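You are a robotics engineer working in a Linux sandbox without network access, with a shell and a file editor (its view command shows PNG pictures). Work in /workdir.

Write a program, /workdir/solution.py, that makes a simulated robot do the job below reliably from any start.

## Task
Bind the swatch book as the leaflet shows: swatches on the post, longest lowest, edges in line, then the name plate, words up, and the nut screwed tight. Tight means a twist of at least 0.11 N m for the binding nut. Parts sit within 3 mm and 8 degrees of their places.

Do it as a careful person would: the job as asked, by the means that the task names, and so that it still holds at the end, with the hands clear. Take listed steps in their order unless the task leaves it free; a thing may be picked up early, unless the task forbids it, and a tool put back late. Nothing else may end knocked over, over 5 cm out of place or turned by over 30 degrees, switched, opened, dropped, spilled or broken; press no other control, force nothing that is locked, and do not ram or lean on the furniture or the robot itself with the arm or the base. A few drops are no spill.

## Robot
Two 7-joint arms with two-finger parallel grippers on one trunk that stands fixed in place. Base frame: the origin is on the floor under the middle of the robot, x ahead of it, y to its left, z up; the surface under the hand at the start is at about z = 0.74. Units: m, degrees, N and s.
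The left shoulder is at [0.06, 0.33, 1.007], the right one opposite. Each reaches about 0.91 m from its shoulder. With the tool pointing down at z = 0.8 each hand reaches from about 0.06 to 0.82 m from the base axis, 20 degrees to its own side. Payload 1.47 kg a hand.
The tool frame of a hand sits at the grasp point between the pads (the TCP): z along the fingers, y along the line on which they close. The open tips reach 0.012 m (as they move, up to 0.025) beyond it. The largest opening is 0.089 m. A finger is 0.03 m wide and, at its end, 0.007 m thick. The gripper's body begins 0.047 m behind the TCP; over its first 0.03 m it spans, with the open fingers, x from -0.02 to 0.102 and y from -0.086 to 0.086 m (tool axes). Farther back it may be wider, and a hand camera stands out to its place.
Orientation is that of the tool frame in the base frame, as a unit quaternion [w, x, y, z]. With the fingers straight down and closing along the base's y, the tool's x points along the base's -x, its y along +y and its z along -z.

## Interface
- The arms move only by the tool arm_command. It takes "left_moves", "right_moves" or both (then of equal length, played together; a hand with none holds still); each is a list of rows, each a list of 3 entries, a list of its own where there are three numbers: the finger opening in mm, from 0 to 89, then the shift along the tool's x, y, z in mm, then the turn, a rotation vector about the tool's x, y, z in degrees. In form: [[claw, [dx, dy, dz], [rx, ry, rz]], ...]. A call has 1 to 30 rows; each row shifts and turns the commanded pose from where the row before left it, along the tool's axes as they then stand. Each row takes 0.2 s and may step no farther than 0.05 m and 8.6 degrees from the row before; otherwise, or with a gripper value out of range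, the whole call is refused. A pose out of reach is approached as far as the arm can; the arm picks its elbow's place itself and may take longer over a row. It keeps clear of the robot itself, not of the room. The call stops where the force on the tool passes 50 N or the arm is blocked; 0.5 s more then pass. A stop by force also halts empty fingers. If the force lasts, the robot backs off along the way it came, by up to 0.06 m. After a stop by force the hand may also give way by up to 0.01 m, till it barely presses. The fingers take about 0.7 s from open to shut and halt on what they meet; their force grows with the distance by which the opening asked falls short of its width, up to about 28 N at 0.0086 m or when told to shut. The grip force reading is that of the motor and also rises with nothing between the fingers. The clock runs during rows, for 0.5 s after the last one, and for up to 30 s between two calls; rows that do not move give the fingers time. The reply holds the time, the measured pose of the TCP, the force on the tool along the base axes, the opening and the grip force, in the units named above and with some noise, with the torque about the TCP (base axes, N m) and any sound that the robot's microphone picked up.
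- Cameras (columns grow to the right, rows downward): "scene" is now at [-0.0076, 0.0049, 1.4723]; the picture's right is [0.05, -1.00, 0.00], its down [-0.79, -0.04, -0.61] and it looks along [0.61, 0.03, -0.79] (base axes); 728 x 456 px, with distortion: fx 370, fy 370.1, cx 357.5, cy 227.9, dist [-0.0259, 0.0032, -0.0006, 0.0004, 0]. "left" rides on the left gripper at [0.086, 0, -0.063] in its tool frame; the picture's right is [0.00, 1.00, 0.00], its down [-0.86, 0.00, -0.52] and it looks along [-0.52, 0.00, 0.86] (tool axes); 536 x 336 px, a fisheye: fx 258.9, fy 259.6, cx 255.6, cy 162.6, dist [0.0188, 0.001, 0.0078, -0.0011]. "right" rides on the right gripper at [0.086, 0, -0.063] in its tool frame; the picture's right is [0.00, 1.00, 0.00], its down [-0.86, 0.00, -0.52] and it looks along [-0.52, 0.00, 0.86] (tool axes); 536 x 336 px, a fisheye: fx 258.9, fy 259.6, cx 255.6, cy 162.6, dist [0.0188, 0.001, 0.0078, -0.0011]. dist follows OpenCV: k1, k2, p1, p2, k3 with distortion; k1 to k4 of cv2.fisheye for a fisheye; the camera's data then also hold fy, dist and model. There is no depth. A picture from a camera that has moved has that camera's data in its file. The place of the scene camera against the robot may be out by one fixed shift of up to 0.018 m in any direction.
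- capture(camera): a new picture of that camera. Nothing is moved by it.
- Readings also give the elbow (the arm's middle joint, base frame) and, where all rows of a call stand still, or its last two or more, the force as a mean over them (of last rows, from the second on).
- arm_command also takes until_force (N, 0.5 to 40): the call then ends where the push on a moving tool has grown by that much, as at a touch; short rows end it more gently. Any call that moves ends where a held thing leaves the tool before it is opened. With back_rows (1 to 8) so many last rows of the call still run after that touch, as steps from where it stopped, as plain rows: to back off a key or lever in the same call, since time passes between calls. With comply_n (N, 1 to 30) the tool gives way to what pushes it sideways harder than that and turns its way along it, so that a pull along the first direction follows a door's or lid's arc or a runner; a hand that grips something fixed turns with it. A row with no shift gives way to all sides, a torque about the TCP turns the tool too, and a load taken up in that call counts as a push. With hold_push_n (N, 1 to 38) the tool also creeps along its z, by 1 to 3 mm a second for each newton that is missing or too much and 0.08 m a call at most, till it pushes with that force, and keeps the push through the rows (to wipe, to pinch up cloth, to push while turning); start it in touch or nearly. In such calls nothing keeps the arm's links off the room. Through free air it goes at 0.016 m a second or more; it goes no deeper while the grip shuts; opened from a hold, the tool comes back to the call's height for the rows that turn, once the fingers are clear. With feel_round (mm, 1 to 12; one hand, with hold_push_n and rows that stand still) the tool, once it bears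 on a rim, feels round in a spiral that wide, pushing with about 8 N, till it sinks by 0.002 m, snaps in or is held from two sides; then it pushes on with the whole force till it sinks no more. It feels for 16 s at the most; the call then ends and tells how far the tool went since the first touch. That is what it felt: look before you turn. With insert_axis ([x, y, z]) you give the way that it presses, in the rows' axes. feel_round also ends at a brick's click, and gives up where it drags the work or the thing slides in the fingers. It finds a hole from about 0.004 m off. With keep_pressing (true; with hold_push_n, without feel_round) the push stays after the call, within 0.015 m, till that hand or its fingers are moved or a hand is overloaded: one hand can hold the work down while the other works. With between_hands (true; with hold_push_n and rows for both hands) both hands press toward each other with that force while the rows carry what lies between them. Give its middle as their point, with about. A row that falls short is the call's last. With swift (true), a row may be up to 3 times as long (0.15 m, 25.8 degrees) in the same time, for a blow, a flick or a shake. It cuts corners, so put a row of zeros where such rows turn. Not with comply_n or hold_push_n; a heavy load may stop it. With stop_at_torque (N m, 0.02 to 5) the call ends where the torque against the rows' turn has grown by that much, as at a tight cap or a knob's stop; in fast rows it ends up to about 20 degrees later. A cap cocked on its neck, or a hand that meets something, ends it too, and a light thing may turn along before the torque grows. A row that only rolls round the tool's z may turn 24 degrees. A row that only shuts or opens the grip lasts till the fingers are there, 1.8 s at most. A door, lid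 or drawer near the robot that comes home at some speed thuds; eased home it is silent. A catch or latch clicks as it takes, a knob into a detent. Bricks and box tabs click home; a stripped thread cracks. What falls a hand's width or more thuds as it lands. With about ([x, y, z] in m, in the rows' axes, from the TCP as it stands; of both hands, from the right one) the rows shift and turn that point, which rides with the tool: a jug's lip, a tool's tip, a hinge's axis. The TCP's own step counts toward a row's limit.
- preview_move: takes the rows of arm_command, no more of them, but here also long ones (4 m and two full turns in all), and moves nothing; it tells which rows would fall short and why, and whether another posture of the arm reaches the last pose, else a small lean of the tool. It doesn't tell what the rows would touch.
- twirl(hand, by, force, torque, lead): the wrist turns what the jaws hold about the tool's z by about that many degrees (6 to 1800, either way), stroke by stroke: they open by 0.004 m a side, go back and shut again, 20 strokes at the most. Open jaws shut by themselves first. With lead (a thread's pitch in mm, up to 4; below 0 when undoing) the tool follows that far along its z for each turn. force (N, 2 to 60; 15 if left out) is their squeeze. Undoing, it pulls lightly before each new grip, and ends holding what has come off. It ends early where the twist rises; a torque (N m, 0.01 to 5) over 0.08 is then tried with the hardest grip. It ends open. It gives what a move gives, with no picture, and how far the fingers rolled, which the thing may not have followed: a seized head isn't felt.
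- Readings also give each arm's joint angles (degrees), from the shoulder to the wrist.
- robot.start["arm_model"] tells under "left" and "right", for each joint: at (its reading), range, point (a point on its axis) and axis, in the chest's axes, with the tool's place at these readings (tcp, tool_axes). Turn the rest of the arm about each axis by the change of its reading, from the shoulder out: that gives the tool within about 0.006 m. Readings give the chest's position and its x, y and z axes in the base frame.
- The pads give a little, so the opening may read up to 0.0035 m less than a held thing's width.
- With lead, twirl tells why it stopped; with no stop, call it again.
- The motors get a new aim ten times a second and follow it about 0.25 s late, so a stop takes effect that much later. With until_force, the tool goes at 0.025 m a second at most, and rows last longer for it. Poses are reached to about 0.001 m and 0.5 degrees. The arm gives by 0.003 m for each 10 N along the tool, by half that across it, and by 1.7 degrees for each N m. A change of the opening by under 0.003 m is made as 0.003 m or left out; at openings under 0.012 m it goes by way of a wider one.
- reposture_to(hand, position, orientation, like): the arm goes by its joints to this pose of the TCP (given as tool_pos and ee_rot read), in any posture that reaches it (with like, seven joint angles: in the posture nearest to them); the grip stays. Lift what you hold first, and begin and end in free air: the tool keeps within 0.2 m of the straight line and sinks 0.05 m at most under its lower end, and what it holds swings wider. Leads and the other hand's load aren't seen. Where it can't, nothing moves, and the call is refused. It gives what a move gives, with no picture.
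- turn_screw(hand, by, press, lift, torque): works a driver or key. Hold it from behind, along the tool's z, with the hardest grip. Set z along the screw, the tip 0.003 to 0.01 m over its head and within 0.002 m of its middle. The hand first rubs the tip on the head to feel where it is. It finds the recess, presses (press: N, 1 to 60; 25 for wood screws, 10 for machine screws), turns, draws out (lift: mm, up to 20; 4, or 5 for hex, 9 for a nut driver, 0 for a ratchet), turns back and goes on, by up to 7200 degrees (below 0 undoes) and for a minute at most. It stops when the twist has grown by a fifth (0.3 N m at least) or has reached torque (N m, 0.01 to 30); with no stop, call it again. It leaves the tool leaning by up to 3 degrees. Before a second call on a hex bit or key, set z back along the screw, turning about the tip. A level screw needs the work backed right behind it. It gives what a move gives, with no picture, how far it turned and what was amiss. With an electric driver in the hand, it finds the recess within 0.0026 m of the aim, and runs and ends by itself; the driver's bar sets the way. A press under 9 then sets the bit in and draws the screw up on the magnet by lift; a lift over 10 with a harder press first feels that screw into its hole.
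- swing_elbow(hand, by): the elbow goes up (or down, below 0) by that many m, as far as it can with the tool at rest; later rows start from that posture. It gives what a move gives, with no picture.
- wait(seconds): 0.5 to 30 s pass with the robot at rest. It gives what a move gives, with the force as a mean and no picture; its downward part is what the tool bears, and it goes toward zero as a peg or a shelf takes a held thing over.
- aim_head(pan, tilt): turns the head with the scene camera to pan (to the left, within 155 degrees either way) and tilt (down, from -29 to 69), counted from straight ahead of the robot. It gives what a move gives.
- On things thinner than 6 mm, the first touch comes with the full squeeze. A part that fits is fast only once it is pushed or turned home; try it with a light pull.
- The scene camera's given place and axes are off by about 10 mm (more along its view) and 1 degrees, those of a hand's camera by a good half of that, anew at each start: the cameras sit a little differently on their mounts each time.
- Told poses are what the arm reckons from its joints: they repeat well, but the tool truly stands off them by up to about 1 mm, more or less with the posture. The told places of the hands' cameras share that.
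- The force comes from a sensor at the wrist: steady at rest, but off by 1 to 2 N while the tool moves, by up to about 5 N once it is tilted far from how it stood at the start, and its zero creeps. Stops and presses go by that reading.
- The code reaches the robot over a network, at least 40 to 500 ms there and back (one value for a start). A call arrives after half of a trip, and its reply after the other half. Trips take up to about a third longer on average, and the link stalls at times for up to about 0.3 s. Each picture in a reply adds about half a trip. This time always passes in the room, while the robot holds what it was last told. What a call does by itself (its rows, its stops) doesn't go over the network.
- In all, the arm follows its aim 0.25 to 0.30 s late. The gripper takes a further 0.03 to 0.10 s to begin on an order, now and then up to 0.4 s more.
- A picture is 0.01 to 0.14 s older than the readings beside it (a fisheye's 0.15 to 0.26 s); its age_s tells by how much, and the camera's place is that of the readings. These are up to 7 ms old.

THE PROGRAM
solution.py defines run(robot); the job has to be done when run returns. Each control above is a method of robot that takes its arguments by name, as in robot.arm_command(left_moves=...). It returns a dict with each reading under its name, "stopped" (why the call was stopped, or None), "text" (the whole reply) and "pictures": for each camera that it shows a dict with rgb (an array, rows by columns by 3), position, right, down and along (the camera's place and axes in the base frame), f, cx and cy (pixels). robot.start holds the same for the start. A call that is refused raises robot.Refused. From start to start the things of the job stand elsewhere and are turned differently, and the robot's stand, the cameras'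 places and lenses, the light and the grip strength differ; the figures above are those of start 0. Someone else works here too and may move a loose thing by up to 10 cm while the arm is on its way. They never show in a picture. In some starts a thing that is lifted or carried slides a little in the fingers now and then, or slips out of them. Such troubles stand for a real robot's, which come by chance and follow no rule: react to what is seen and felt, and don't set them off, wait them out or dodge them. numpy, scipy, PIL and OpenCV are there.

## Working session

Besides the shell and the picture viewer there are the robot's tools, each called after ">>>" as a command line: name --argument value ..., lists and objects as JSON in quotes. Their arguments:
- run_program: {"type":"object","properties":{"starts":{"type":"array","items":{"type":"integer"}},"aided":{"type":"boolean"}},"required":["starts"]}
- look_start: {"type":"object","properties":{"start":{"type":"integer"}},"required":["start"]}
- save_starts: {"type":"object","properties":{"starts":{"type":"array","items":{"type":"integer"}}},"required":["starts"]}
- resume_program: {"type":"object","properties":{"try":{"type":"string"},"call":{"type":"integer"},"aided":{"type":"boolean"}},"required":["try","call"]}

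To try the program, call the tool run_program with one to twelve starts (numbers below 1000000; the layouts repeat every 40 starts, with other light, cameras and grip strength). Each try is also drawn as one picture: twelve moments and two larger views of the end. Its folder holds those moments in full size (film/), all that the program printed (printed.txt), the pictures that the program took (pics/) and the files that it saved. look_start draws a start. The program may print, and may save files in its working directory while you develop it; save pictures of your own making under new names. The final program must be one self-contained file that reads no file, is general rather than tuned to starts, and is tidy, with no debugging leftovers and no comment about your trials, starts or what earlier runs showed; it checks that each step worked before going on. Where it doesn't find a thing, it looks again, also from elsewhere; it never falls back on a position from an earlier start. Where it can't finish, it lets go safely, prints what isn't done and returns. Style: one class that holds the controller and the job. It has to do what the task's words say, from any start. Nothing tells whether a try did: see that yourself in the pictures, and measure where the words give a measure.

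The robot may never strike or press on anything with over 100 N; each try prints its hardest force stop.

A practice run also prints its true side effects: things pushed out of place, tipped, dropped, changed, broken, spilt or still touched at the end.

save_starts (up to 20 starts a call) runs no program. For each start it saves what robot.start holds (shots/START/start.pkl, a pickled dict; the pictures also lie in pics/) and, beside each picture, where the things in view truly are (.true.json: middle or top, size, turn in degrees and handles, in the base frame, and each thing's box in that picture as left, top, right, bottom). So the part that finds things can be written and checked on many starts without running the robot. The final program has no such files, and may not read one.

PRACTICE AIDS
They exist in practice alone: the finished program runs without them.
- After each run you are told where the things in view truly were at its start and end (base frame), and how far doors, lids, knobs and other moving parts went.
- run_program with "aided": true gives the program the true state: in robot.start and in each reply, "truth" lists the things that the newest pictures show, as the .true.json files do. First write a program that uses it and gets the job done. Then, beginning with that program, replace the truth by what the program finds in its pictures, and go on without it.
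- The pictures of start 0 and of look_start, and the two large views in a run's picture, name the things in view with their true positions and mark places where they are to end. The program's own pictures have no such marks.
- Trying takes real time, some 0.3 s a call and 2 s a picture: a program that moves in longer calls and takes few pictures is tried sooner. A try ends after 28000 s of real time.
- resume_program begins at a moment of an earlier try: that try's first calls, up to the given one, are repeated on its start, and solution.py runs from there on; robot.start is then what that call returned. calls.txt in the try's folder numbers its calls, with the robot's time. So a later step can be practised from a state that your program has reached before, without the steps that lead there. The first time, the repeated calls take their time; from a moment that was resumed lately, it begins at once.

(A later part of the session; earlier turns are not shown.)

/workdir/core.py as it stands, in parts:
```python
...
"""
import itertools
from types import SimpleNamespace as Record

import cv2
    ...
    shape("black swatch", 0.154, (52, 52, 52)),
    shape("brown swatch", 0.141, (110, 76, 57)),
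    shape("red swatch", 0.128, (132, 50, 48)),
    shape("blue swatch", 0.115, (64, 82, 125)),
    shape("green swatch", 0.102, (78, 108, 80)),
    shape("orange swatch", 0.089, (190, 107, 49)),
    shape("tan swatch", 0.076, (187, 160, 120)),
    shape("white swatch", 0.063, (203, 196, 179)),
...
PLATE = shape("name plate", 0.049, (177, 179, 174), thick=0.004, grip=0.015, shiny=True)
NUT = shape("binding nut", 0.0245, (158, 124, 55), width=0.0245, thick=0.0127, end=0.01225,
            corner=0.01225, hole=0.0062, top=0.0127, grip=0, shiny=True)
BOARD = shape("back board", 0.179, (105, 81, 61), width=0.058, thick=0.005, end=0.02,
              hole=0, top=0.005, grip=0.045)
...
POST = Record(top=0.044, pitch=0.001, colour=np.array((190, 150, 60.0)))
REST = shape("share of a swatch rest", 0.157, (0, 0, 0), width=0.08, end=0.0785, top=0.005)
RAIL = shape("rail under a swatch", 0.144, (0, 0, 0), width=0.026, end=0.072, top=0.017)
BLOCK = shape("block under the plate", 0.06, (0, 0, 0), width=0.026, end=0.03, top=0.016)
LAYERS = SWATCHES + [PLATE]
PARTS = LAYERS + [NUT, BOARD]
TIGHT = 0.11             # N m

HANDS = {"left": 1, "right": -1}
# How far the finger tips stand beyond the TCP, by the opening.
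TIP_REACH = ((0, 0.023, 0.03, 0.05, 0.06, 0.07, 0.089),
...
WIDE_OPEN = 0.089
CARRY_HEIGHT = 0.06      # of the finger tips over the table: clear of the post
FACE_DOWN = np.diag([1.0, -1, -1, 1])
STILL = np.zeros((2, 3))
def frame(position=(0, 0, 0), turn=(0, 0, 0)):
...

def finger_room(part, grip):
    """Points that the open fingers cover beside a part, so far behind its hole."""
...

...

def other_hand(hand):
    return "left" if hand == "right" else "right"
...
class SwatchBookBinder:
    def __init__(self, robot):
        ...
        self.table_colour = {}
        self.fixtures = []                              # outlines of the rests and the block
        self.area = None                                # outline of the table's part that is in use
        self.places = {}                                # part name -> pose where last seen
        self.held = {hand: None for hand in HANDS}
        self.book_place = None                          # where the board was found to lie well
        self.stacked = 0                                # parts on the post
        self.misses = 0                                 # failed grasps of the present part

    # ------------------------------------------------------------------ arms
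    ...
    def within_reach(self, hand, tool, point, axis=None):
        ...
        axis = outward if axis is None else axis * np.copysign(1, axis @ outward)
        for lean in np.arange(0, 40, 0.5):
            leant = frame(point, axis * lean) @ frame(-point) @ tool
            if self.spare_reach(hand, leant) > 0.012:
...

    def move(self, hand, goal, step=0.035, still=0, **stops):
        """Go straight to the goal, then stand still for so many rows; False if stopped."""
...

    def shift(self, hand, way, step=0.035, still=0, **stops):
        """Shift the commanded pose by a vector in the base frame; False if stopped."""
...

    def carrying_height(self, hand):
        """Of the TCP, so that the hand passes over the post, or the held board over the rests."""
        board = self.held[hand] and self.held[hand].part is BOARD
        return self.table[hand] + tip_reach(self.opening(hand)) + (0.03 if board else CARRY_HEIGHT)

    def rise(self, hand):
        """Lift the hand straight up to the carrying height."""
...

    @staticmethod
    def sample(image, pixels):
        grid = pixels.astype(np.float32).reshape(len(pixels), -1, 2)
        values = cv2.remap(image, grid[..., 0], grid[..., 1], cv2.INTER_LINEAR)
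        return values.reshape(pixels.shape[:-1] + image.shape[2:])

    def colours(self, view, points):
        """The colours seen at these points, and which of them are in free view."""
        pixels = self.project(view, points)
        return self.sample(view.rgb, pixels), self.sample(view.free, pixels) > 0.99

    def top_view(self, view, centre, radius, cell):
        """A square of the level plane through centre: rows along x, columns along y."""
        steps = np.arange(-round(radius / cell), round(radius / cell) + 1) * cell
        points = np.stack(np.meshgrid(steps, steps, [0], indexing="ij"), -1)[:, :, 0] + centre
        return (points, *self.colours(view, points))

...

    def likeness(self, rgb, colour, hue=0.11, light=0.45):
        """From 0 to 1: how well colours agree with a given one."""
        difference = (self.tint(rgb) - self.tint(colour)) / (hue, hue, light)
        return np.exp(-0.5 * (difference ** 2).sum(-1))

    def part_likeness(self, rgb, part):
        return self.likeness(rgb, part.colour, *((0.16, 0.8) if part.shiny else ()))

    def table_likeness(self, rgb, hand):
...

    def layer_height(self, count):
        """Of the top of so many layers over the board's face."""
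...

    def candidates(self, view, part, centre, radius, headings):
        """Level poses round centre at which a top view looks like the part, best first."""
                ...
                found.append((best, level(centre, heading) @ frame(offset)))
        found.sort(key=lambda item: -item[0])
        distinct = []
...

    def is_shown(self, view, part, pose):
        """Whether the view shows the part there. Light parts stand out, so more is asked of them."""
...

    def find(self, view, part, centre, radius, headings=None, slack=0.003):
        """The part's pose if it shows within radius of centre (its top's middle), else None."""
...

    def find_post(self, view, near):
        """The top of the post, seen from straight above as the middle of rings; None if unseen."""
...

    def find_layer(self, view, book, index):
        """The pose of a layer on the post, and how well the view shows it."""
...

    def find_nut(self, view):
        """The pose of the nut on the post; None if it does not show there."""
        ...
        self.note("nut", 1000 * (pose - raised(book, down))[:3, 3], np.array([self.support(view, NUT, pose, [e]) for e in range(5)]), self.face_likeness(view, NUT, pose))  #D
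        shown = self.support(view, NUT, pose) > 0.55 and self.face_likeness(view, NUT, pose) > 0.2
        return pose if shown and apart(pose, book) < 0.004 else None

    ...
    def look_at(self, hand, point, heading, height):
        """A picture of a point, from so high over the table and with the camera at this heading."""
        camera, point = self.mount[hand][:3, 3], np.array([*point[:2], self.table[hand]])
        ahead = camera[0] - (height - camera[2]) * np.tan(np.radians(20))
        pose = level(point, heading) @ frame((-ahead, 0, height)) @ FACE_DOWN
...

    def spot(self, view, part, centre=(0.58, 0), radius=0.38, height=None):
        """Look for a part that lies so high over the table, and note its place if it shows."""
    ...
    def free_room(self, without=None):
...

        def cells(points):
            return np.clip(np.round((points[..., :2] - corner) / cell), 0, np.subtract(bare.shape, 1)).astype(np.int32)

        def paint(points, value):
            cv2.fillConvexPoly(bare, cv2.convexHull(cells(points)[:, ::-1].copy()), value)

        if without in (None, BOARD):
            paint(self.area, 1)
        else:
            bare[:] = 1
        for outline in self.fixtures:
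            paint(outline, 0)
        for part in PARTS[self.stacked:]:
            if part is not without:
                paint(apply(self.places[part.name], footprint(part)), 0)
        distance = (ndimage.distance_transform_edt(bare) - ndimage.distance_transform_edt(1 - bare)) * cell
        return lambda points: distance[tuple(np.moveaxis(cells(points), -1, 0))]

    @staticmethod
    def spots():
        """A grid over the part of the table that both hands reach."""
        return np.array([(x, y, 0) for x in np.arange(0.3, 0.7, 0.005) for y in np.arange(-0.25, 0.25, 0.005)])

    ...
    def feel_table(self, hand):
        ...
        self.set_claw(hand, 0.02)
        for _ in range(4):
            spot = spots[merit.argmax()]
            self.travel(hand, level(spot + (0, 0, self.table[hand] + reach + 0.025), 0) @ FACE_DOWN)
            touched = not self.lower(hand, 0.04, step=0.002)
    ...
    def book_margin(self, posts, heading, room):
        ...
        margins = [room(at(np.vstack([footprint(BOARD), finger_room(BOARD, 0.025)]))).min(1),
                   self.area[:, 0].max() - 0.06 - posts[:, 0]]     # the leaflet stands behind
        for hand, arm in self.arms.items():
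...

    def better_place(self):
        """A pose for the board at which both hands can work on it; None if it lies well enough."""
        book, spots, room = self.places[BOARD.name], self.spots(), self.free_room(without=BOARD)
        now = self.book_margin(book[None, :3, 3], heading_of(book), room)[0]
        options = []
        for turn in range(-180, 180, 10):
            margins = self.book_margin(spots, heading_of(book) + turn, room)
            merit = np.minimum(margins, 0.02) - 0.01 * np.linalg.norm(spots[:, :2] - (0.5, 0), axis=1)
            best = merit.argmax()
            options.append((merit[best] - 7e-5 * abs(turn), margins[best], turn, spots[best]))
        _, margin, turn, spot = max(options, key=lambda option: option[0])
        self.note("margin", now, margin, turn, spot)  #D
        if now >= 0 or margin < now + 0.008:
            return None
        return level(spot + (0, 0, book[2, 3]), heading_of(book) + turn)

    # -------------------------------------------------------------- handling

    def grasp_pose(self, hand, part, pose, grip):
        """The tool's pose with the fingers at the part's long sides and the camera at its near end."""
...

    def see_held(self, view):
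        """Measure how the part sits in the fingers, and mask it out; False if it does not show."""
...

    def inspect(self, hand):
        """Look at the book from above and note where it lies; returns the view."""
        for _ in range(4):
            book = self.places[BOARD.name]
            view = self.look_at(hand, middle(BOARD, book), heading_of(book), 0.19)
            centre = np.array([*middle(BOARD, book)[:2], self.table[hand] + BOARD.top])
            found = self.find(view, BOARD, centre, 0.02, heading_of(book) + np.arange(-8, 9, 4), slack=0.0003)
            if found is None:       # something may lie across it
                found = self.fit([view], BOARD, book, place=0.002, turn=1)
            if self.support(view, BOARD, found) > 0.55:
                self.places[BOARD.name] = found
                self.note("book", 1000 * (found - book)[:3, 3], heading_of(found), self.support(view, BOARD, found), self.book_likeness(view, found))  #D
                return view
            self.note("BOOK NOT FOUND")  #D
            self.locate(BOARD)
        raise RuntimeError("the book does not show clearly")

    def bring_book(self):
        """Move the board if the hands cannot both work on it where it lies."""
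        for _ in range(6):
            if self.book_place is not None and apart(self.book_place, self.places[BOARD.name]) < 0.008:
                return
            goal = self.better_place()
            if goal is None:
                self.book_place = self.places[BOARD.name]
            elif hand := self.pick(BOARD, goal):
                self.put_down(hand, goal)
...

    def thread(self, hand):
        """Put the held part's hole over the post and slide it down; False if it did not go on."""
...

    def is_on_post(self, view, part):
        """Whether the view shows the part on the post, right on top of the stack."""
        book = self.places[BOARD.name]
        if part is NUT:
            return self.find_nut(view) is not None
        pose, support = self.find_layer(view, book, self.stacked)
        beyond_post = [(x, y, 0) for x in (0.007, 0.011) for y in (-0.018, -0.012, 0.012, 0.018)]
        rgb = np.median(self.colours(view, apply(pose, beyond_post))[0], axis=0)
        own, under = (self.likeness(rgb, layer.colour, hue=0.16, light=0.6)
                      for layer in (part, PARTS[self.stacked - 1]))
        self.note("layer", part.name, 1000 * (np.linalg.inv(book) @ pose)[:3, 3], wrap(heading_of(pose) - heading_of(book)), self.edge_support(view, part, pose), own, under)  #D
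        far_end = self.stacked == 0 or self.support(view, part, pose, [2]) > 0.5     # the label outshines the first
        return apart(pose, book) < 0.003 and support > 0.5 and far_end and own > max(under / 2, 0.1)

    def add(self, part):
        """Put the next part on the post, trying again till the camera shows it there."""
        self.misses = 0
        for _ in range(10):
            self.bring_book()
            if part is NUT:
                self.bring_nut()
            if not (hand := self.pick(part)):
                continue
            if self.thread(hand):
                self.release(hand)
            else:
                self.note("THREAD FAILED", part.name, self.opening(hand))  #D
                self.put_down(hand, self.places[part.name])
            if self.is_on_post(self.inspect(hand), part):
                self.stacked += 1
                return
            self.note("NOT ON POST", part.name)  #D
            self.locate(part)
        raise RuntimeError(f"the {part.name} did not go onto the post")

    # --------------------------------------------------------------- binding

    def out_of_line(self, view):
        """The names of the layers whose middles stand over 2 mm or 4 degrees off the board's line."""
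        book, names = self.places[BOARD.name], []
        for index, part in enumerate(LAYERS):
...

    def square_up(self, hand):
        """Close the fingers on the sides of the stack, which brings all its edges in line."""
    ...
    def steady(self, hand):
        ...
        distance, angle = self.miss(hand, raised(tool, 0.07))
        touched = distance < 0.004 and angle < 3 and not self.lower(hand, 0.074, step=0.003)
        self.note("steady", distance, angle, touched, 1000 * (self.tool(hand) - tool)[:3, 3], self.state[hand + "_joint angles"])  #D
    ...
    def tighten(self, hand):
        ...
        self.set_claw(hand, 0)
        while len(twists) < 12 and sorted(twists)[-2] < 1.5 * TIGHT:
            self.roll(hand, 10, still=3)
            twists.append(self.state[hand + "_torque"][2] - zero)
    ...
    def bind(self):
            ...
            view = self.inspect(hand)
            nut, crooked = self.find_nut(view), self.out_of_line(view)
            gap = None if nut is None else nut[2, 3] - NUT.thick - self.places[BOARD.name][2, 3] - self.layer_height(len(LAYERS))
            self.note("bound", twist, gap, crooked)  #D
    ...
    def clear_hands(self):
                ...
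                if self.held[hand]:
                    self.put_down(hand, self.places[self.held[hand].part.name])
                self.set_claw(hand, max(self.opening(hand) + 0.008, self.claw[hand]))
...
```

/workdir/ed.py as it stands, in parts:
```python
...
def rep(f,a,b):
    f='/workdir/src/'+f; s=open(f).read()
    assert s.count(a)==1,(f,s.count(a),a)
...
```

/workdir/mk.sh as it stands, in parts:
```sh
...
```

```bash
cd /workdir && python3 - <<'EOF'
from ed import *
import re
def cut(f,start,end,new):
    p='/workdir/src/'+f;s=open(p).read()
    i=s.index(start);j=s.index(end,i+1) if end else len(s)
    open(p,'w').write(s[:i]+new+s[j:])
# ---- head
for a,b in (("(110, 76, 57)","(106, 76, 58)"),("(132, 50, 48)","(136, 55, 54)"),("(64, 82, 125)","(62, 79, 115)"),("(78, 108, 80)","(78, 105, 78)"),
            ("(190, 107, 49)","(183, 104, 50)"),("(187, 160, 120)","(175, 150, 110)"),("(158, 124, 55)","(150, 117, 52)")): rep(H,a,b)
rep(H,'''import itertools
''','''import itertools
from contextlib import suppress
''')
rep(H,'''def finger_room(part, grip):''','''def centred(part, pose, change):
    """The pose after a change about the part's middle, in its own axes."""
    centre = frame((part.end - part.length / 2, 0, 0))
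    return pose @ centre @ change @ np.linalg.inv(centre)


def finger_room(part, grip):''')
rep(H,'''def other_hand(hand):''','''def soles(tool, width, margin=0.002):
    """Points under the finger tips, all along their way from open to shut on this width."""
    return apply(tool, [(x * (0.015 + margin), side * (width / 2 + y), tip_reach(width + 2 * max(0, y - 0.007)))
                        for x in (-1, 0, 1) for y in (-0.001, 0.007, 0.014 + margin) for side in (1, -1)])


def other_hand(hand):''')
rep(H,'''        self.fixtures = []                              # outlines of the rests and the block
        self.area = None                                # outline of the table's part that is in use
        self.places = {}                                # part name -> pose where last seen
''','''        self.fixtures = []                              # outlines of the rests, rails and block
        self.area = None                                # outline of the table's part that is in use
        self.far = 0.8                                  # its greatest x: the leaflet stands behind
        self.places = {}                                # part name -> pose where last seen
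        self.homes = {}                                 # part name -> pose where it can be laid down
''')
rep(H,'''        self.misses = 0                                 # failed grasps of the present part
''','''        self.misses = []                                # tool poses of the grasps that failed
''')
# ---- arm
cut(A,'''    def move(self, hand''','''    def shift(self''','''    def path(self, hand, goal, step):
        """The tool's poses on the straight way to the goal."""
        start = self.tool(hand)
        heading, tilt = split(start @ FACE_DOWN)
        turn, more_tilt = self.wrist_turn(hand, goal), split(goal @ FACE_DOWN)[1] - tilt
        way = goal[:3, 3] - start[:3, 3]
        count = int(max(np.linalg.norm(way) / step, np.hypot(turn, np.linalg.norm(more_tilt)) / 8)) + 1
        return [frame(start[:3, 3] + t * way, tilt + t * more_tilt)
                @ level((0, 0, 0), heading + t * turn) @ FACE_DOWN
                for t in np.linspace(0, 1, count + 1)]

    def move(self, hand, goal, step=0.035, still=0, **stops):
        """Go straight to the goal, then stand still for so many rows; False if stopped."""
        poses = self.path(hand, goal, step)
        steps = [np.linalg.inv(a) @ b for a, b in zip(poses, poses[1:])] + [np.eye(4)] * still
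        return self.send(hand, [(s[:3, 3], turn_of(s)) for s in steps], **stops)

''')
cut(A,'''    def carrying_height''','''    def rise(''','''    def carrying_height(self, hand):
        """Of the TCP, so that the hand and what it holds pass over the things in their way."""
        over = self.held[hand].height if self.held[hand] else CARRY_HEIGHT
        return self.table[hand] + tip_reach(self.opening(hand)) + over

''')
rep(A,'''        for lean in np.arange(0, 40, 0.5):
''','''        for lean in range(40):
''')
# ---- eye
cut(E,'''    def likeness(self''','''    def part_likeness''','''    def likeness(self, rgb, colour, hue=0.11, light=0.45):
        """From 0 to 1: how well colours agree with a given one, which may show paler or stronger."""
        difference = (self.tint(rgb) - self.tint(colour)) / (hue, hue, light)
        paling = self.tint(colour) * (0.2 / hue, 0.2 / hue, 0)
        excused = (difference * paling).sum(-1) ** 2 / (1 + (paling ** 2).sum(-1))
        return np.exp(-0.5 * ((difference ** 2).sum(-1) - excused))

''')
rep(E,'''    def layer_height(self''','''    def words_contrast(self, view, pose):
        """How much darker the line of the name plate's words is than the face on both sides of it."""
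        lines = [[(x, y, 0) for y in np.linspace(-0.02, 0.02, 41)] for x in (-0.0295, -0.0235, -0.0175)]
        before, words, after = self.tint(self.colours(view, apply(pose, lines))[0])[..., 2].mean(1)
        return (before + after) / 2 - words

    def layer_height(self''')
cut(E,'''    @staticmethod
    def turned_over''','''    def candidates(''','''    @staticmethod
    def turned_over(part, pose):
        """The poses that give the same outline as this one."""
        step = 90 if part is PLATE else 360 if part is NUT else 180
        return [centred(part, pose, level((0, 0, 0), turn)) for turn in range(0, 360, step)]

    def turn_hole_first(self, view, part, pose):
        """Of the poses with the same outline, the one that has the hole, words or label right."""
        poses = self.turned_over(part, pose)
        if part is BOARD:
            return max(poses, key=lambda option: self.book_likeness(view, option).sum())
        if part is PLATE:
            return max(poses, key=lambda option: self.words_contrast(view, option))
        return max(poses, key=lambda option: self.hole_contrast(view, part, option) or 8)

''')
cut(E,'''    def is_shown(''','''    def find(self''','''    def has_face_of(self, view, part, pose):
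        """Whether the view shows the part's label, words or colour there."""
        if part is BOARD:
            return self.book_likeness(view, pose)[0] > 0.4
        if part is PLATE:
            return self.words_contrast(view, pose) > 0.05
        return self.face_likeness(view, part, pose) > 0.15

    def is_shown(self, view, part, pose):
        """Whether the view shows the part there. Light parts stand out, so more is asked of them."""
        edges = self.edge_support(view, part, pose)[:4]
        return (edges.min() > 0.3 and edges.mean() > (0.92 if part.colour.max() > 160 else 0.75)
                and self.has_face_of(view, part, pose))

''')
rep(E,'''    def find_post(self''','''    def fit_aslant(self, views, part, pose):
        """Fit a part that may lean on something, starting from several tilts."""
        tilts = [(0, 0, 0), (18, 0, 0), (-18, 0, 0), (0, 12, 0), (0, -12, 0)]
        poses = [self.fit(views, part, centred(part, pose, frame(turn=tilt)), place=0.006, height=0.01, tilt=10)
                 for tilt in tilts]
        pose = max(poses, key=lambda option: sum(self.support(view, part, option) for view in views))
        return self.turn_hole_first(views[-1], part, pose)

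    def find_post(self''')
cut(E,'''    def find_layer(''','''    def find_nut(''','''    def find_layer(self, view, index):
        """The pose of a layer on the post, and how well the view shows its near end and its sides."""
        part, pose = LAYERS[index], raised(self.places[BOARD.name], self.layer_height(index + 1))
        pose = max((pose @ level((0, 0, 0), turn) for turn in sorted(np.arange(-15, 15.1, 0.5), key=abs)),
                   key=lambda option: self.support(view, part, option))
        pose = self.fit([view], part, pose, place=0.001)
        return pose, self.support(view, part, pose, (0, 1, 3))

    def is_out_of_line(self, view, index):
        """Whether a layer's free end shows it turned, by over 4 degrees or by 2 mm at its middle."""
        part, pose = LAYERS[index], raised(self.places[BOARD.name], self.layer_height(index + 1))
        free_end = part.end - part.length + (0.03 if part is PLATE else 0.012)

        def shown(turn):
            found = self.find_edges(view, part, pose @ level((0, 0, 0), turn), 2)
            hits = found.seen * found.sharp * np.exp(-found.offset ** 2)
            return hits[found.points[:, 0] < free_end].mean()

        turns = np.degrees(0.0005 / part.length) * np.arange(-20, 21)
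        scores = np.array([shown(turn) for turn in turns])
        fine = abs(turns) < min(4, np.degrees(0.002 / (part.length / 2 - part.end)))
        self.note("line", part.name, turns[scores.argmax()], scores[fine].max(), scores[~fine].max())  #D
        return scores[~fine].max() > scores[fine].max() + 0.2

''')
rep(E,'''        shown = self.support(view, NUT, pose) > 0.55 and self.face_likeness(view, NUT, pose) > 0.2
''','''        shown = self.support(view, NUT, pose) > (0.55 if self.has_face_of(view, NUT, pose) else 0.8)
''')
# ---- survey
rep(S,'''np.array([*point[:2], self.table[hand]])
        ahead''','''np.array([min(point[0], self.far), point[1], self.table[hand]])
        ahead''')
cut(S,'''    def spot(self''','''    @staticmethod
    def spots''','''    def lies_flat(self, part):
        """Whether the part lies on the table all along."""
        pose = self.places[part.name]
        return apply(pose, footprint(part))[:, 2].max() < self.table[self.nearest_hand(pose)] + part.thick + 0.003

    def see_again(self, view, part):
        """Note the part's exact place, if it still lies about where it was; False if it does not."""
        pose, flat = self.places[part.name], self.lies_flat(part)
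        if flat:
            pose = level((*pose[:2, 3], self.table[view.hand] + part.thick), heading_of(pose))
        found = None
        if tilt_of(pose) < 1:
            found = self.find(view, part, middle(part, pose), 0.02, heading_of(pose) + np.arange(-8, 9, 4),
                              slack=0.0003 if flat else 0.003)
        if found is None:       # it lies aslant, or an edge is hidden or faint
            found = self.fit([view], part, pose, place=0.002, turn=1)
        self.note("seen", part.name, 1000 * (found - pose)[:3, 3], wrap(heading_of(found) - heading_of(pose)), self.edge_support(view, part, found), self.has_face_of(view, part, found))  #D
        shown = self.support(view, part, found) > (0.55 if self.has_face_of(view, part, found) else 0.7)
        if shown:
            self.places[part.name] = found
        return shown

    def is_possible(self, part, pose):
        """Whether the part can lie so: neither steeply, nor high in the air, nor inside something."""
        points = apply(pose, footprint(part, -0.004)) - (0, 0, part.thick)
        gaps = points[:, 2] - self.ground(without=part)(points)
        return tilt_of(pose) < 50 and np.median(gaps) > -0.002 and gaps.min() < 0.025

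    def sightings(self, view, part, point):
        """The poses near a point at which the view seems to show the part, best first."""
        found = []
        for height in (0, 0.012, 0.024):
            centre = np.array([*point[:2], self.table[view.hand] + part.thick + height])
            for _, pose in self.candidates(view, part, centre, 0.18, [0] if part is NUT else range(0, 180, 4)):
                pose = self.fit_aslant([view], part, self.turn_hole_first(view, part, pose))
                if self.has_face_of(view, part, pose) and tilt_of(pose) < 50:
                    found.append((self.support(view, part, pose), pose))
        return distinct(part, found, 0.7)

    def confirm(self, part, pose):
        """Look closely at a sighting from two sides, and note the part's place if it is there."""
        centre = middle(part, pose)
        hand = self.nearest_hand(frame(centre))
        views = [self.look_at(hand, centre, side * 90 * HANDS[hand], 0.18) for side in (1, -1)]
        starts = [pose] + [self.fit_aslant([view], part, pose) for view in views]
        pose = max((self.fit_aslant(views, part, start) for start in starts),
                   key=lambda option: sum(self.support(view, part, option) for view in views))
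        edges = np.array([self.edge_support(view, part, pose)[:4] for view in views])
        self.note("confirm", part.name, 1000 * middle(part, pose), heading_of(pose), tilt_of(pose), *edges, [self.has_face_of(view, part, pose) for view in views], self.is_possible(part, pose))  #D
        shown = (edges.mean() > 0.7 and edges.max(0).min() > 0.4 and self.is_possible(part, pose)
                 and any(self.has_face_of(view, part, pose) for view in views))
        if shown:
            self.places[part.name] = pose
        return shown

    def locate(self, part):
        """Look for a part, first round its last place and then all over the work space."""
        last = middle(part, self.places[part.name]) if part.name in self.places else np.array([0.55, 0, 0])
        grid = [(x, y, 0) for x in (0.5, 0.68) for y in (0.1, 0.3, -0.3, -0.1)]
        for heading, height in ((90, 0.24), (0, 0.18)):
            for point in [last, *sorted(grid, key=lambda point: np.linalg.norm(point - last))]:
                hand = self.nearest_hand(frame(point))
                view = self.look_at(hand, point, heading * HANDS[hand], height)
                for _, pose in self.sightings(view, part, point)[:2]:
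                    if middle(part, pose)[0] < self.far + 0.06 and self.confirm(part, pose):
                        return
        raise RuntimeError(f"the {part.name} is nowhere to be seen")

    def find_laid_out(self, views, part):
        """The pose of a part at its usual height on which three views agree, as the nearest has it."""
        for view in views:
            pose = self.find(view, part, np.array([0.58, 0, self.table[view.hand] + part.top]), 0.38)
            if pose is not None:
                centre = np.array([*middle(part, pose)[:2], self.table[view.hand] + part.top])
                nearest_first = sorted(views, key=lambda other: np.linalg.norm(self.camera(other)[:3, 3] - centre))
                poses = [self.find(other, part, centre, 0.02, heading_of(pose) + np.arange(-8, 9, 4))
                         for other in nearest_first]
                poses = [found for found in poses
                         if found is not None and np.linalg.norm(middle(part, found) - centre) < 0.01]
                self.note("stock", part.name, 1000 * centre, len(poses))  #D
                if len(poses) >= 3:
                    return poses[0]
        return None

    def take_stock(self):
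        """Calibrate both hands, find all parts and map the work space."""
        views = [view for hand in HANDS for view in self.survey(hand)]
        for part in PARTS:
            if (pose := self.find_laid_out(views, part)) is not None:
                self.places[part.name] = pose
        for part in PARTS:
            if part.name not in self.places:
                self.locate(part)
        self.map_work_space()
        for hand in HANDS:
            self.feel_table(hand)

    def map_work_space(self):
        """Note what the parts lie on, and the area that the job takes up."""
        self.homes = dict(self.places)
        for part in LAYERS:
            pose = self.places[part.name]
            for stand in (BLOCK,) if part is PLATE else (REST, RAIL):
                top = (*middle(part, pose)[:2], self.table[self.nearest_hand(pose)] + stand.top)
                self.fixtures.append(apply(level(top, heading_of(pose)), footprint(stand)))
        self.area = np.vstack([apply(self.places[part.name], footprint(part, 0.015)) for part in PARTS])
        self.far = self.area[:, 0].max()

    def outlines(self, without):
        """The top faces of all that stands on the table, but for one part."""
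        outlines = list(self.fixtures)
        outlines += [apply(self.places[part.name], footprint(part)) for part in PARTS[self.stacked:]
                     if part is not without and part.name in self.places]
        if without is not BOARD and BOARD.name in self.places:
            book = self.places[BOARD.name]
            outlines.append(apply(book, [(x, y, POST.top - BOARD.thick) for x in (-0.004, 0.004) for y in (-0.004, 0.004)]))
            outlines += [apply(raised(book, self.layer_height(index + 1)), footprint(part))
                         for index, part in enumerate(LAYERS[:self.stacked])]
        return outlines

    def ground(self, without):
        """A function that tells the height of the table or of what stands on it, under given points."""
        heights = np.full(MAP.size, np.mean(list(self.table.values())) - 0.0008, np.float32)
        for outline in sorted(self.outlines(without), key=lambda points: points[:, 2].max()):
            paint(heights, outline, float(outline[:, 2].max()))
        return lambda points: heights[cells(points)]

    def free_room(self, without=None):
        """A function that tells how far points are from the things and the work space's rim."""
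        bare = np.zeros(MAP.size, np.uint8)
        paint(bare, self.area, 1)
        for outline in self.outlines(without) + [apply(self.homes[PLATE.name], finger_room(PLATE, PLATE.grip))]:
            paint(bare, outline, 0)
        distance = (ndimage.distance_transform_edt(bare) - ndimage.distance_transform_edt(1 - bare)) * MAP.cell
        return lambda points: distance[cells(points)]

''')
rep(H,'''def other_hand(hand):''','''def cells(points):
    """The rows and the columns of the map's cells under points."""
    index = np.clip(np.round((points[..., :2] - MAP.corner) / MAP.cell), 0, np.subtract(MAP.size, 1))
    return tuple(np.moveaxis(index.astype(np.int32), -1, 0))


def paint(image, points, value):
    """Fill the part of a map that these points span."""
    cv2.fillConvexPoly(image, cv2.convexHull(np.column_stack(cells(points)[::-1])), value)


def distinct(part, found, least):
    """Of (score, pose) pairs, the best at each place that scores over least; best first."""
    kept = []
    for score, pose in sorted(found, key=lambda item: -item[0]):
        if score > least and all(np.linalg.norm((middle(part, pose) - middle(part, other))[:2]) > 0.01
                                 for _, other in kept):
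            kept.append((score, pose))
    return kept


def other_hand(hand):''')
rep(H,'''
HANDS = {''','''MAP = Record(corner=(0.1, -0.6), cell=0.002, size=(450, 600))

HANDS = {''')
cut(E,'''        found.sort(key''','''    def has_face_of''','''        return distinct(part, found, 0.1)[:3]

''')
rep(S,'''self.area[:, 0].max() - 0.06 - posts[:, 0]]     # the leaflet stands behind''','''self.far - 0.06 - posts[:, 0]]''')
cut(S,'''    def better_place(''',None,'''    def better_place(self):
        """A pose for the board at which both hands can work on it; None if it lies well enough."""
        book, spots, room = self.places[BOARD.name], self.spots(), self.free_room(without=BOARD)
        now = self.book_margin(book[None, :3, 3], heading_of(book), room)[0] if self.lies_flat(BOARD) else -1
        options = []
        for turn in range(-180, 180, 10):
            margins = self.book_margin(spots, heading_of(book) + turn, room)
            merit = np.minimum(margins, 0.02) - 0.01 * np.linalg.norm(spots[:, :2] - (0.5, 0), axis=1)
            best = merit.argmax()
            options.append((merit[best] - 7e-5 * abs(turn), margins[best], turn, spots[best]))
        _, margin, turn, spot = max(options, key=lambda option: option[0])
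        self.note("margin", now, margin, turn, spot)  #D
        if now >= 0 or margin < now + 0.008:
            return None
        return level(spot + (0, 0, self.table[self.nearest_hand(book)] + BOARD.top), heading_of(book) + turn)
''')
# ---- job
cut(J,'''    def grasp_pose(''','''    def see_held(''','''    def shape_grasp(self, hand, part, grip, turn, follow, sideways, ground):
        """A grasp so far behind the part's hole, turned against it and following a share of its tilt.

        The tool leans as far as the reach asks, and only about the fingers' line unless sideways.
        The bite tells how far both tips get below the part's edges: with little, it rolls out.
        """
        pose, width, depth = self.places[part.name], part.width, max(0.006, part.thick - 0.002)
        heading, tilt = split(pose)
        grip_point = pose @ level((-grip, 0, 0), turn)
        tool = (frame(grip_point[:3, 3], follow * tilt)
                @ level((0, 0, tip_reach(width) - depth), heading + turn) @ FACE_DOWN)
        tool = self.within_reach(hand, tool, grip_point[:3, 3], None if sideways else tool[:3, 1])
        edges = apply(grip_point, [(0, -width / 2, 0), (0, width / 2, 0)])
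        bite = (edges[:, 2] - finger_tips(tool, width)[..., 2].mean(1)).min()
        lift = max(bite - depth, (ground(soles(tool, width)) - soles(tool, width)[:, 2]).max())
        slant = tilt_of(FACE_DOWN @ np.linalg.inv(tool) @ pose)
        ready = slant < 2 if part is NUT else part is BOARD or (turn == 0 and 0.012 < grip < 0.045 and slant < 15)
        return Record(hand=hand, tool=raised(tool, lift), grip=grip, turn=turn, bite=bite - lift,
                      slant=slant, ready=ready)

    def grasp_merit(self, part, grasp, goal, ground):
        """Bite counts most, then room and reach, at the goal too, and being ready for the post."""
        hand, tools = grasp.hand, [grasp.tool]
        if goal is not None:
            tools.append(goal @ np.linalg.inv(self.places[part.name]) @ grasp.tool)
        around = np.vstack([soles(tool, part.width, margin) for tool in tools for margin in (0.002, 0.009)])
        spare = min(self.spare_reach(hand, tool) for tool in tools)
        wrist = max(abs(wrap(heading_of(tool @ FACE_DOWN) - self.bearing(hand, tool))) for tool in tools)
        missed = sum(apart(grasp.tool, tool) < 0.008 and grasp.tool[:3, 0] @ tool[:3, 0] > 0.9 for tool in self.misses)
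        return (10 * min(grasp.bite, 0.0045) - 0.04 * (ground(around) > around[:, 2] + 0.002).mean()
                + min(0, spare) + 0.2 * min(0.03, spare) + 0.01 * spare + 0.01 * grasp.ready
                - 0.05 * abs(grasp.grip - part.grip) - 3e-4 * grasp.slant - 0.006 * missed
                - 0.1 * max(0, apply(grasp.tool, (0.06, 0, 0))[0] - self.far)
                - 1e-5 * wrist - 1e-4 * max(0, wrist - 150))

    def choose_grasp(self, part, goal, hands):
        """The best way for one of these hands to take the part where it lies."""
        ground, grasps = self.ground(without=part), []
        if part is NUT:
            holds = [(0, turn) for turn in range(0, 360, 15)]
        else:
            grips = np.arange(0.005, part.length - part.end - 0.015, 0.01)
            holds = list(itertools.product(grips, (0, 180)))
            holds += [(part.length / 2 - part.end, turn) for turn in (90, -90) if part is PLATE]
        follows = (1, 0.5, 0) if tilt_of(self.places[part.name]) > 3 else (1,)
        for hand, (grip, turn), follow, sideways in itertools.product(hands, holds, follows, (True, False)):
            with suppress(RuntimeError):
                grasps.append(self.shape_grasp(hand, part, grip, turn, follow, sideways, ground))
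        if not grasps:
            raise RuntimeError(f"the {part.name} is out of reach")
        return max(grasps, key=lambda grasp: self.grasp_merit(part, grasp, goal, ground))

    def hover(self, hand, tool):
        """Bring the open hand over a pose, high enough to see what it is to take."""
        self.travel(hand, raised(tool, self.table[hand] + CARRY_HEIGHT + 0.025 - tool[2, 3]), still=3)

    def pick(self, part, goal=None):
        """Look at the part and take it up; returns the hand, or None if the part was not got."""
        grasp, expected = self.choose_grasp(part, goal, HANDS), self.places[part.name]
        hand = grasp.hand
        self.note("grasp", part.name, hand, "grip", grasp.grip, "turn", grasp.turn, "bite", 1000 * grasp.bite, "slant", grasp.slant, "tilt", tilt_of(grasp.tool @ FACE_DOWN), grasp.ready)  #D
        if grasp.bite < 0.002:
            self.drag(hand, part)
            self.locate(part)
            return None
        self.set_claw(hand, part.width + 0.014)
        if part is BOARD:
            self.inspect(hand)
        else:
            self.hover(hand, grasp.tool)
            if not self.see_again(self.look(hand), part):
                self.note("NOT FOUND", part.name)  #D
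                self.locate(part)
                return None
        if apart(self.places[part.name], expected) > 0.015:
            self.note("MOVED", part.name)  #D
            return None
        grasp = self.choose_grasp(part, goal, [hand])
        self.hover(hand, grasp.tool)
        self.lower(hand, self.tool(hand)[2, 3] - grasp.tool[2, 3])
        self.note("at pick", 1000 * (self.tool(hand) - grasp.tool)[:3, 3], "grip", grasp.grip, "turn", grasp.turn, "bite", 1000 * grasp.bite)  #D
        if self.tool(hand)[2, 3] - grasp.tool[2, 3] < max(0.001, grasp.bite - 0.003):
            self.grip(part, grasp, goal)
            if self.is_holding(hand) and self.rise(hand) and self.is_holding(hand):
                return hand
        self.note("PICK MISSED", part.name, self.opening(hand))  #D
        self.misses.append(grasp.tool)
        self.release(hand)
        self.locate(part)
        return None

    def grip(self, part, grasp, goal):
        """Shut the fingers on the part, and note how it sits in them and how high to carry it."""
        hand, place = grasp.hand, self.places[part.name]
        self.set_claw(hand, part.width - 0.006)
        tool = self.tool(hand)
        pose = FACE_DOWN @ np.linalg.inv(tool) @ place
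        pose = FACE_DOWN @ frame(pose[:3, 3], split(pose)[1]) @ level((0, 0, 0), 0 if part is NUT else -grasp.turn)
        height = CARRY_HEIGHT
        if goal is not None:        # the board is carried no higher than its way asks
            way = [apply(step @ pose, footprint(part, 0.005)) for step in self.path(hand, goal @ np.linalg.inv(pose), 0.01)]
            height = self.ground(without=part)(np.array(way)).max() - self.table[hand] + 0.007
        droop = tool[2, 3] - tip_reach(part.width) - apply(place, footprint(part))[:, 2].min() + part.thick
        self.held[hand] = Record(part=part, pose=pose, height=height + max(0, droop), ready=grasp.ready)
        self.note("gripped", part.name, self.opening(hand), self.state[hand + "_gripper_force"], 1000 * pose[:3, 3], self.state[hand + "_contact_force"], "height", self.held[hand].height)  #D

    def drag(self, hand, part):
        """Draw a part that the fingers cannot get at, with their shut tips, toward more room."""
        pose, ground = self.places[part.name], self.ground(without=part)
        face, centre = apply(pose, footprint(part)), middle(part, pose)
        beside = apply(pose, np.vstack([finger_room(part, grip) for grip in np.linspace(0, part.length - 2 * part.end, 6)]))

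        def merit(way):
            blocked = np.mean([ground(face + share * way) > face[:, 2] - part.thick + 0.002 for share in (0.3, 0.6, 1)])
            return ((ground(beside + way) < beside[:, 2] - 0.004).mean() - 5 * blocked
                    - 3 * np.linalg.norm((centre + way)[:2] - (0.55, 0)))

        way = max((level((0, 0, 0), heading)[:3, 0] * length for heading in range(0, 360, 20) for length in (0.02, 0.04)), key=merit)
        tool = self.within_reach(hand, level(centre + (0, 0, tip_reach(0)), 90 * HANDS[hand]) @ FACE_DOWN, centre)
        self.note("DRAG", part.name, 1000 * way)  #D
        self.set_claw(hand, 0)
        self.hover(hand, tool)
        if not self.lower(hand, self.tool(hand)[2, 3] - tool[2, 3] + 0.01):
            self.send(hand, [STILL] * 2 + [(tool[:3, :3].T @ way / 10, np.zeros(3))] * 10,
                      hold_push_n=5, insert_axis=(-tool[2, :3]).tolist())
        self.rise(hand)
        self.set_claw(hand, WIDE_OPEN)

    def release(self, hand):
        """Open the fingers a little and lift them off."""
        if held := self.held[hand]:
            pose = self.tool(hand) @ held.pose
            self.places[held.part.name] = level((*pose[:2, 3], self.table[hand] + held.part.top), heading_of(pose))
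            self.set_claw(hand, held.part.width + 0.012)
            self.held[hand] = None
        self.rise(hand)

    def put_back(self, hand):
        """Lay the held part down: the nut on a bare spot, any other at its home."""
        held = self.held[hand]
        pose = self.homes[held.part.name]
        if held.part is NUT:
            spots = self.spots()
            pose = level(spots[self.bareness(spots).argmax()] + (0, 0, self.table[hand] + NUT.top),
                         heading_of(self.tool(hand) @ held.pose))
        tool = pose @ np.linalg.inv(held.pose)
        lift = max(0.005, self.carrying_height(hand) - tool[2, 3])
        if self.is_holding(hand) and self.travel(hand, raised(tool, lift), still=1):
            self.lower(hand, lift + 0.002, force=2.5)
        self.release(hand)

''')
cut(J,'''    def inspect(''','''    def thread(''','''    def inspect(self, hand):
        """Look at the book from above and note where it lies; returns the view."""
        for _ in range(4):
            book = self.places[BOARD.name]
            view = self.look_at(hand, middle(BOARD, book), heading_of(book), 0.19)
            if self.see_again(view, BOARD):
                return view
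            self.note("BOOK NOT FOUND")  #D
            self.locate(BOARD)
        raise RuntimeError("the book does not show clearly")

    def bring_book(self):
        """Move the board if the hands cannot both work on it where it lies."""
        for _ in range(10):
            if self.book_place is not None and apart(self.book_place, self.places[BOARD.name]) < 0.008:
                return
            goal = self.better_place()
            if goal is None:
                self.book_place = self.places[BOARD.name]
            elif hand := self.pick(BOARD, goal):
                self.homes[BOARD.name] = goal
                self.put_back(hand)
                self.inspect(hand)
        raise RuntimeError("the board could not be brought within reach")

''')
cut(J,'''    def is_on_post(''','''    def square_up(''','''    def is_on_post(self, view, part):
        """Whether the view shows the part on the post, right on top of the stack."""
        if part is NUT:
            return self.find_nut(view) is not None
        pose, support = self.find_layer(view, self.stacked)
        beyond_post = [(x, y, 0) for x in (0.007, 0.011) for y in (-0.018, -0.012, 0.012, 0.018)]
        rgb = np.median(self.colours(view, apply(pose, beyond_post))[0], axis=0)
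        own, under = (self.likeness(rgb, layer.colour, hue=0.16, light=0.6)
                      for layer in (part, PARTS[self.stacked - 1]))
        self.note("layer", part.name, 1000 * (np.linalg.inv(self.places[BOARD.name]) @ pose)[:3, 3], wrap(heading_of(pose) - heading_of(self.places[BOARD.name])), self.edge_support(view, part, pose), own, under, self.words_contrast(view, pose))  #D
        shown = self.has_face_of(view, part, pose) if part is PLATE else own > under
        return shown and support > 0.5 and apart(pose, self.places[BOARD.name]) < 0.003

    def lies_on_stack(self, part):
        """Whether the place where the part was last seen is its seat on the post."""
        pose = np.linalg.inv(self.places[BOARD.name]) @ self.places[part.name]
        gap = pose[2, 3] - part.thick - self.layer_height(self.stacked)
        return np.linalg.norm(pose[:2, 3]) < 0.003 and (gap < 0.009 if part is NUT else gap < 0.002 and abs(heading_of(pose)) < 15)

    def add(self, part):
        """Put the next part on the post, trying again till the camera shows it there."""
        for _ in range(12):
            self.bring_book()
            if not (hand := self.pick(part)):
                continue
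            if not self.held[hand].ready:
                self.put_back(hand)
                continue
            if self.thread(hand):
                self.release(hand)
            else:
                self.note("THREAD FAILED", part.name, self.opening(hand))  #D
                self.put_back(hand)
            if not self.is_on_post(self.inspect(hand), part):
                self.note("NOT ON POST", part.name)  #D
                self.locate(part)
                if not self.lies_on_stack(part):
                    continue
            self.stacked += 1
            return
        raise RuntimeError(f"the {part.name} did not go onto the post")

    # --------------------------------------------------------------- binding

''')
rep(J,'''not self.lower(hand, 0.074, step=0.003)''','''not self.lower(hand, self.tool(hand)[2, 3] - tool[2, 3] + 0.005, step=0.003)''')
rep(J,'''        while len(twists) < 12 and sorted(twists)[-2] < 1.5 * TIGHT:
            self.roll(hand, 10, still=3)''','''        while len(twists) < 16 and sorted(twists)[-2] < 1.4 * TIGHT:
            self.roll(hand, 7, still=3)''')
rep(J,'''            nut, crooked = self.find_nut(view), self.out_of_line(view)
''','''            nut = self.find_nut(view)
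            crooked = [part.name for index, part in enumerate(LAYERS) if self.is_out_of_line(view, index)]
''')
rep(J,'''                    self.put_down(hand, self.places[self.held[hand].part.name])''','''                    self.put_back(hand)''')
rep(J,'''        for _ in range(4):
            self.bring_book()
            helper''','''        twist, crooked = 0, []
        for _ in range(4):
            self.bring_book()
            helper''')
EOF
export OMP_NUM_THREADS=1 OPENBLAS_NUM_THREADS=1; ./mk.sh; cat t_stock.py; cat t_place.py; cat t_grasp.py; cat t_layer.py
```

```text
from off import *
def err(p,pose,T):
    t=true_pose(p,T);d=1000*(np.array(middle(p,pose))-middle(p,t))
    return '%s(%.0f %.0f %.0f|%.0f)'%(p.name.split()[0 if 'swatch' in p.name else 1],*d,0 if p is NUT else wrap(heading_of(pose)-heading_of(t)))
if __name__=='__main__':
  for run in sys.argv[1:]:
    D=load(run);s=int(run.split('start')[1])%40;T=things(s)
    sh=[x for x in D['shots'] if 'take_stock' not in x['tag'] and 'survey' not in x['tag']][0]
    print(run,*[err(p,sh['places'][p.name],T) for p in PARTS])
from off import *
import time
ims=[];k=400
def px(p): return int((0.45-p[1])*k),int((0.92-p[0])*k)
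for s in range(40):
    d=pickle.load(open(f'shots/{s}/start.pkl','rb'));b=fake(d);T=things(s);out=[]
    b.note=lambda *a:out.append(a)
    for p in PARTS: b.places[p.name]=true_pose(p,T)
    b.map_work_space();t=time.time();g=b.better_place()
    leans=[]
    for p in SWATCHES:
        h=b.nearest_hand(b.places[p.name]);leans.append(tilt_of(b.grasp_pose(h,p,b.places[p.name],0.025)@FACE_DOWN))
    print(s,'now %.3f new %.3f turn %d'%out[0][1:4],out[0][4][:2],'move' if g is not None else 'stay','lean',np.round(max(leans),1),'tilts',[t['tilt'] for t in T.values() if t.get('tilt')], 'leaflet',T.get('leaflet',{}).get('centre'),'far %.3f'%(b.area[:,0].max()-.015),'%.1fs'%(time.time()-t))
    im=np.full((int(.66*k),int(.9*k),3),255,np.uint8)
    def poly(P,c): cv2.polylines(im,[cv2.convexHull(np.array([px(p) for p in P]))],True,c,1)
    for o in b.fixtures: poly(o,(100,100,100))
    poly(b.area,(200,200,0));poly(apply(b.places[NUT.name],footprint(NUT)),(255,0,0))
    for P,c in((b.places[BOARD.name],(0,0,255)),(g,(0,170,0))):
        if P is not None: poly(apply(P,footprint(BOARD)),c);cv2.circle(im,px(P[:3,3]),3,c,-1)
    cv2.putText(im,str(s),(3,18),0,.6,(0,0,0),2);ims.append(im)
mont(ims,'v/lay0.png',8,.7)
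from off import *
for s in range(40):
    d=pickle.load(open(f'shots/{s}/start.pkl','rb'));b=fake(d);T=things(s);out=[]
    b.note=lambda *a:out.append(a)
    for p in PARTS: b.places[p.name]=true_pose(p,T)
    b.map_work_space();g=b.better_place();o='%d now %.3f new %.3f turn %d'%(s,*out[0][1:4])
    if g is not None:
        h,pose,grip=b.choose_grasp(BOARD,g);room=b.free_room(BOARD)
        o+=' %s grip %.3f lean %.0f room %.3f %.3f spare %.3f'%(h,grip,tilt_of(b.grasp_pose(h,BOARD,pose,grip)@FACE_DOWN),room(apply(pose,finger_room(BOARD,grip))).min(),room(apply(g,finger_room(BOARD,grip))).min(),b.spare_reach(h,g@frame((-grip,0,.02))@FACE_DOWN))
        b.places[BOARD.name]=g
    h,pose,grip=b.choose_grasp(NUT,None)
    o+=' | nut %s hd %.0f lean %.0f room %.3f'%(h,heading_of(pose),tilt_of(b.grasp_pose(h,NUT,pose,0)@FACE_DOWN),b.free_room(NUT)(apply(pose,finger_room(NUT,0))).min())
    o+=' | plate room %.3f'%min(np.linalg.norm(apply(b.places[PLATE.name],finger_room(PLATE,.015))[:,None,:2]-apply(b.places[BOARD.name],footprint(BOARD))[None,:,:2],axis=2).min(),1)
    print(o)
from off import *
for run in sys.argv[1:]:
    D=load(run);sh=D['shots']
    for i,x in enumerate(sh[:-1]):
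        if x['tag'].startswith('add/inspect') and x['stacked']<9:
            b,v=restore(D,i);b.places['back board']=sh[i+1]['places']['back board'];k=x['stacked'];out=[]
            b.note=lambda *a:out.append('%s e%s %.2f/%.2f'%(a[1][:5],np.round(a[4],1),a[5],a[6]))
            r=b.is_on_post(v,LAYERS[k]); r2=None
            if k<8: b.stacked+=1;r2=b.is_on_post(v,LAYERS[k+1])
            print(run,i,r,r2,*out)
```

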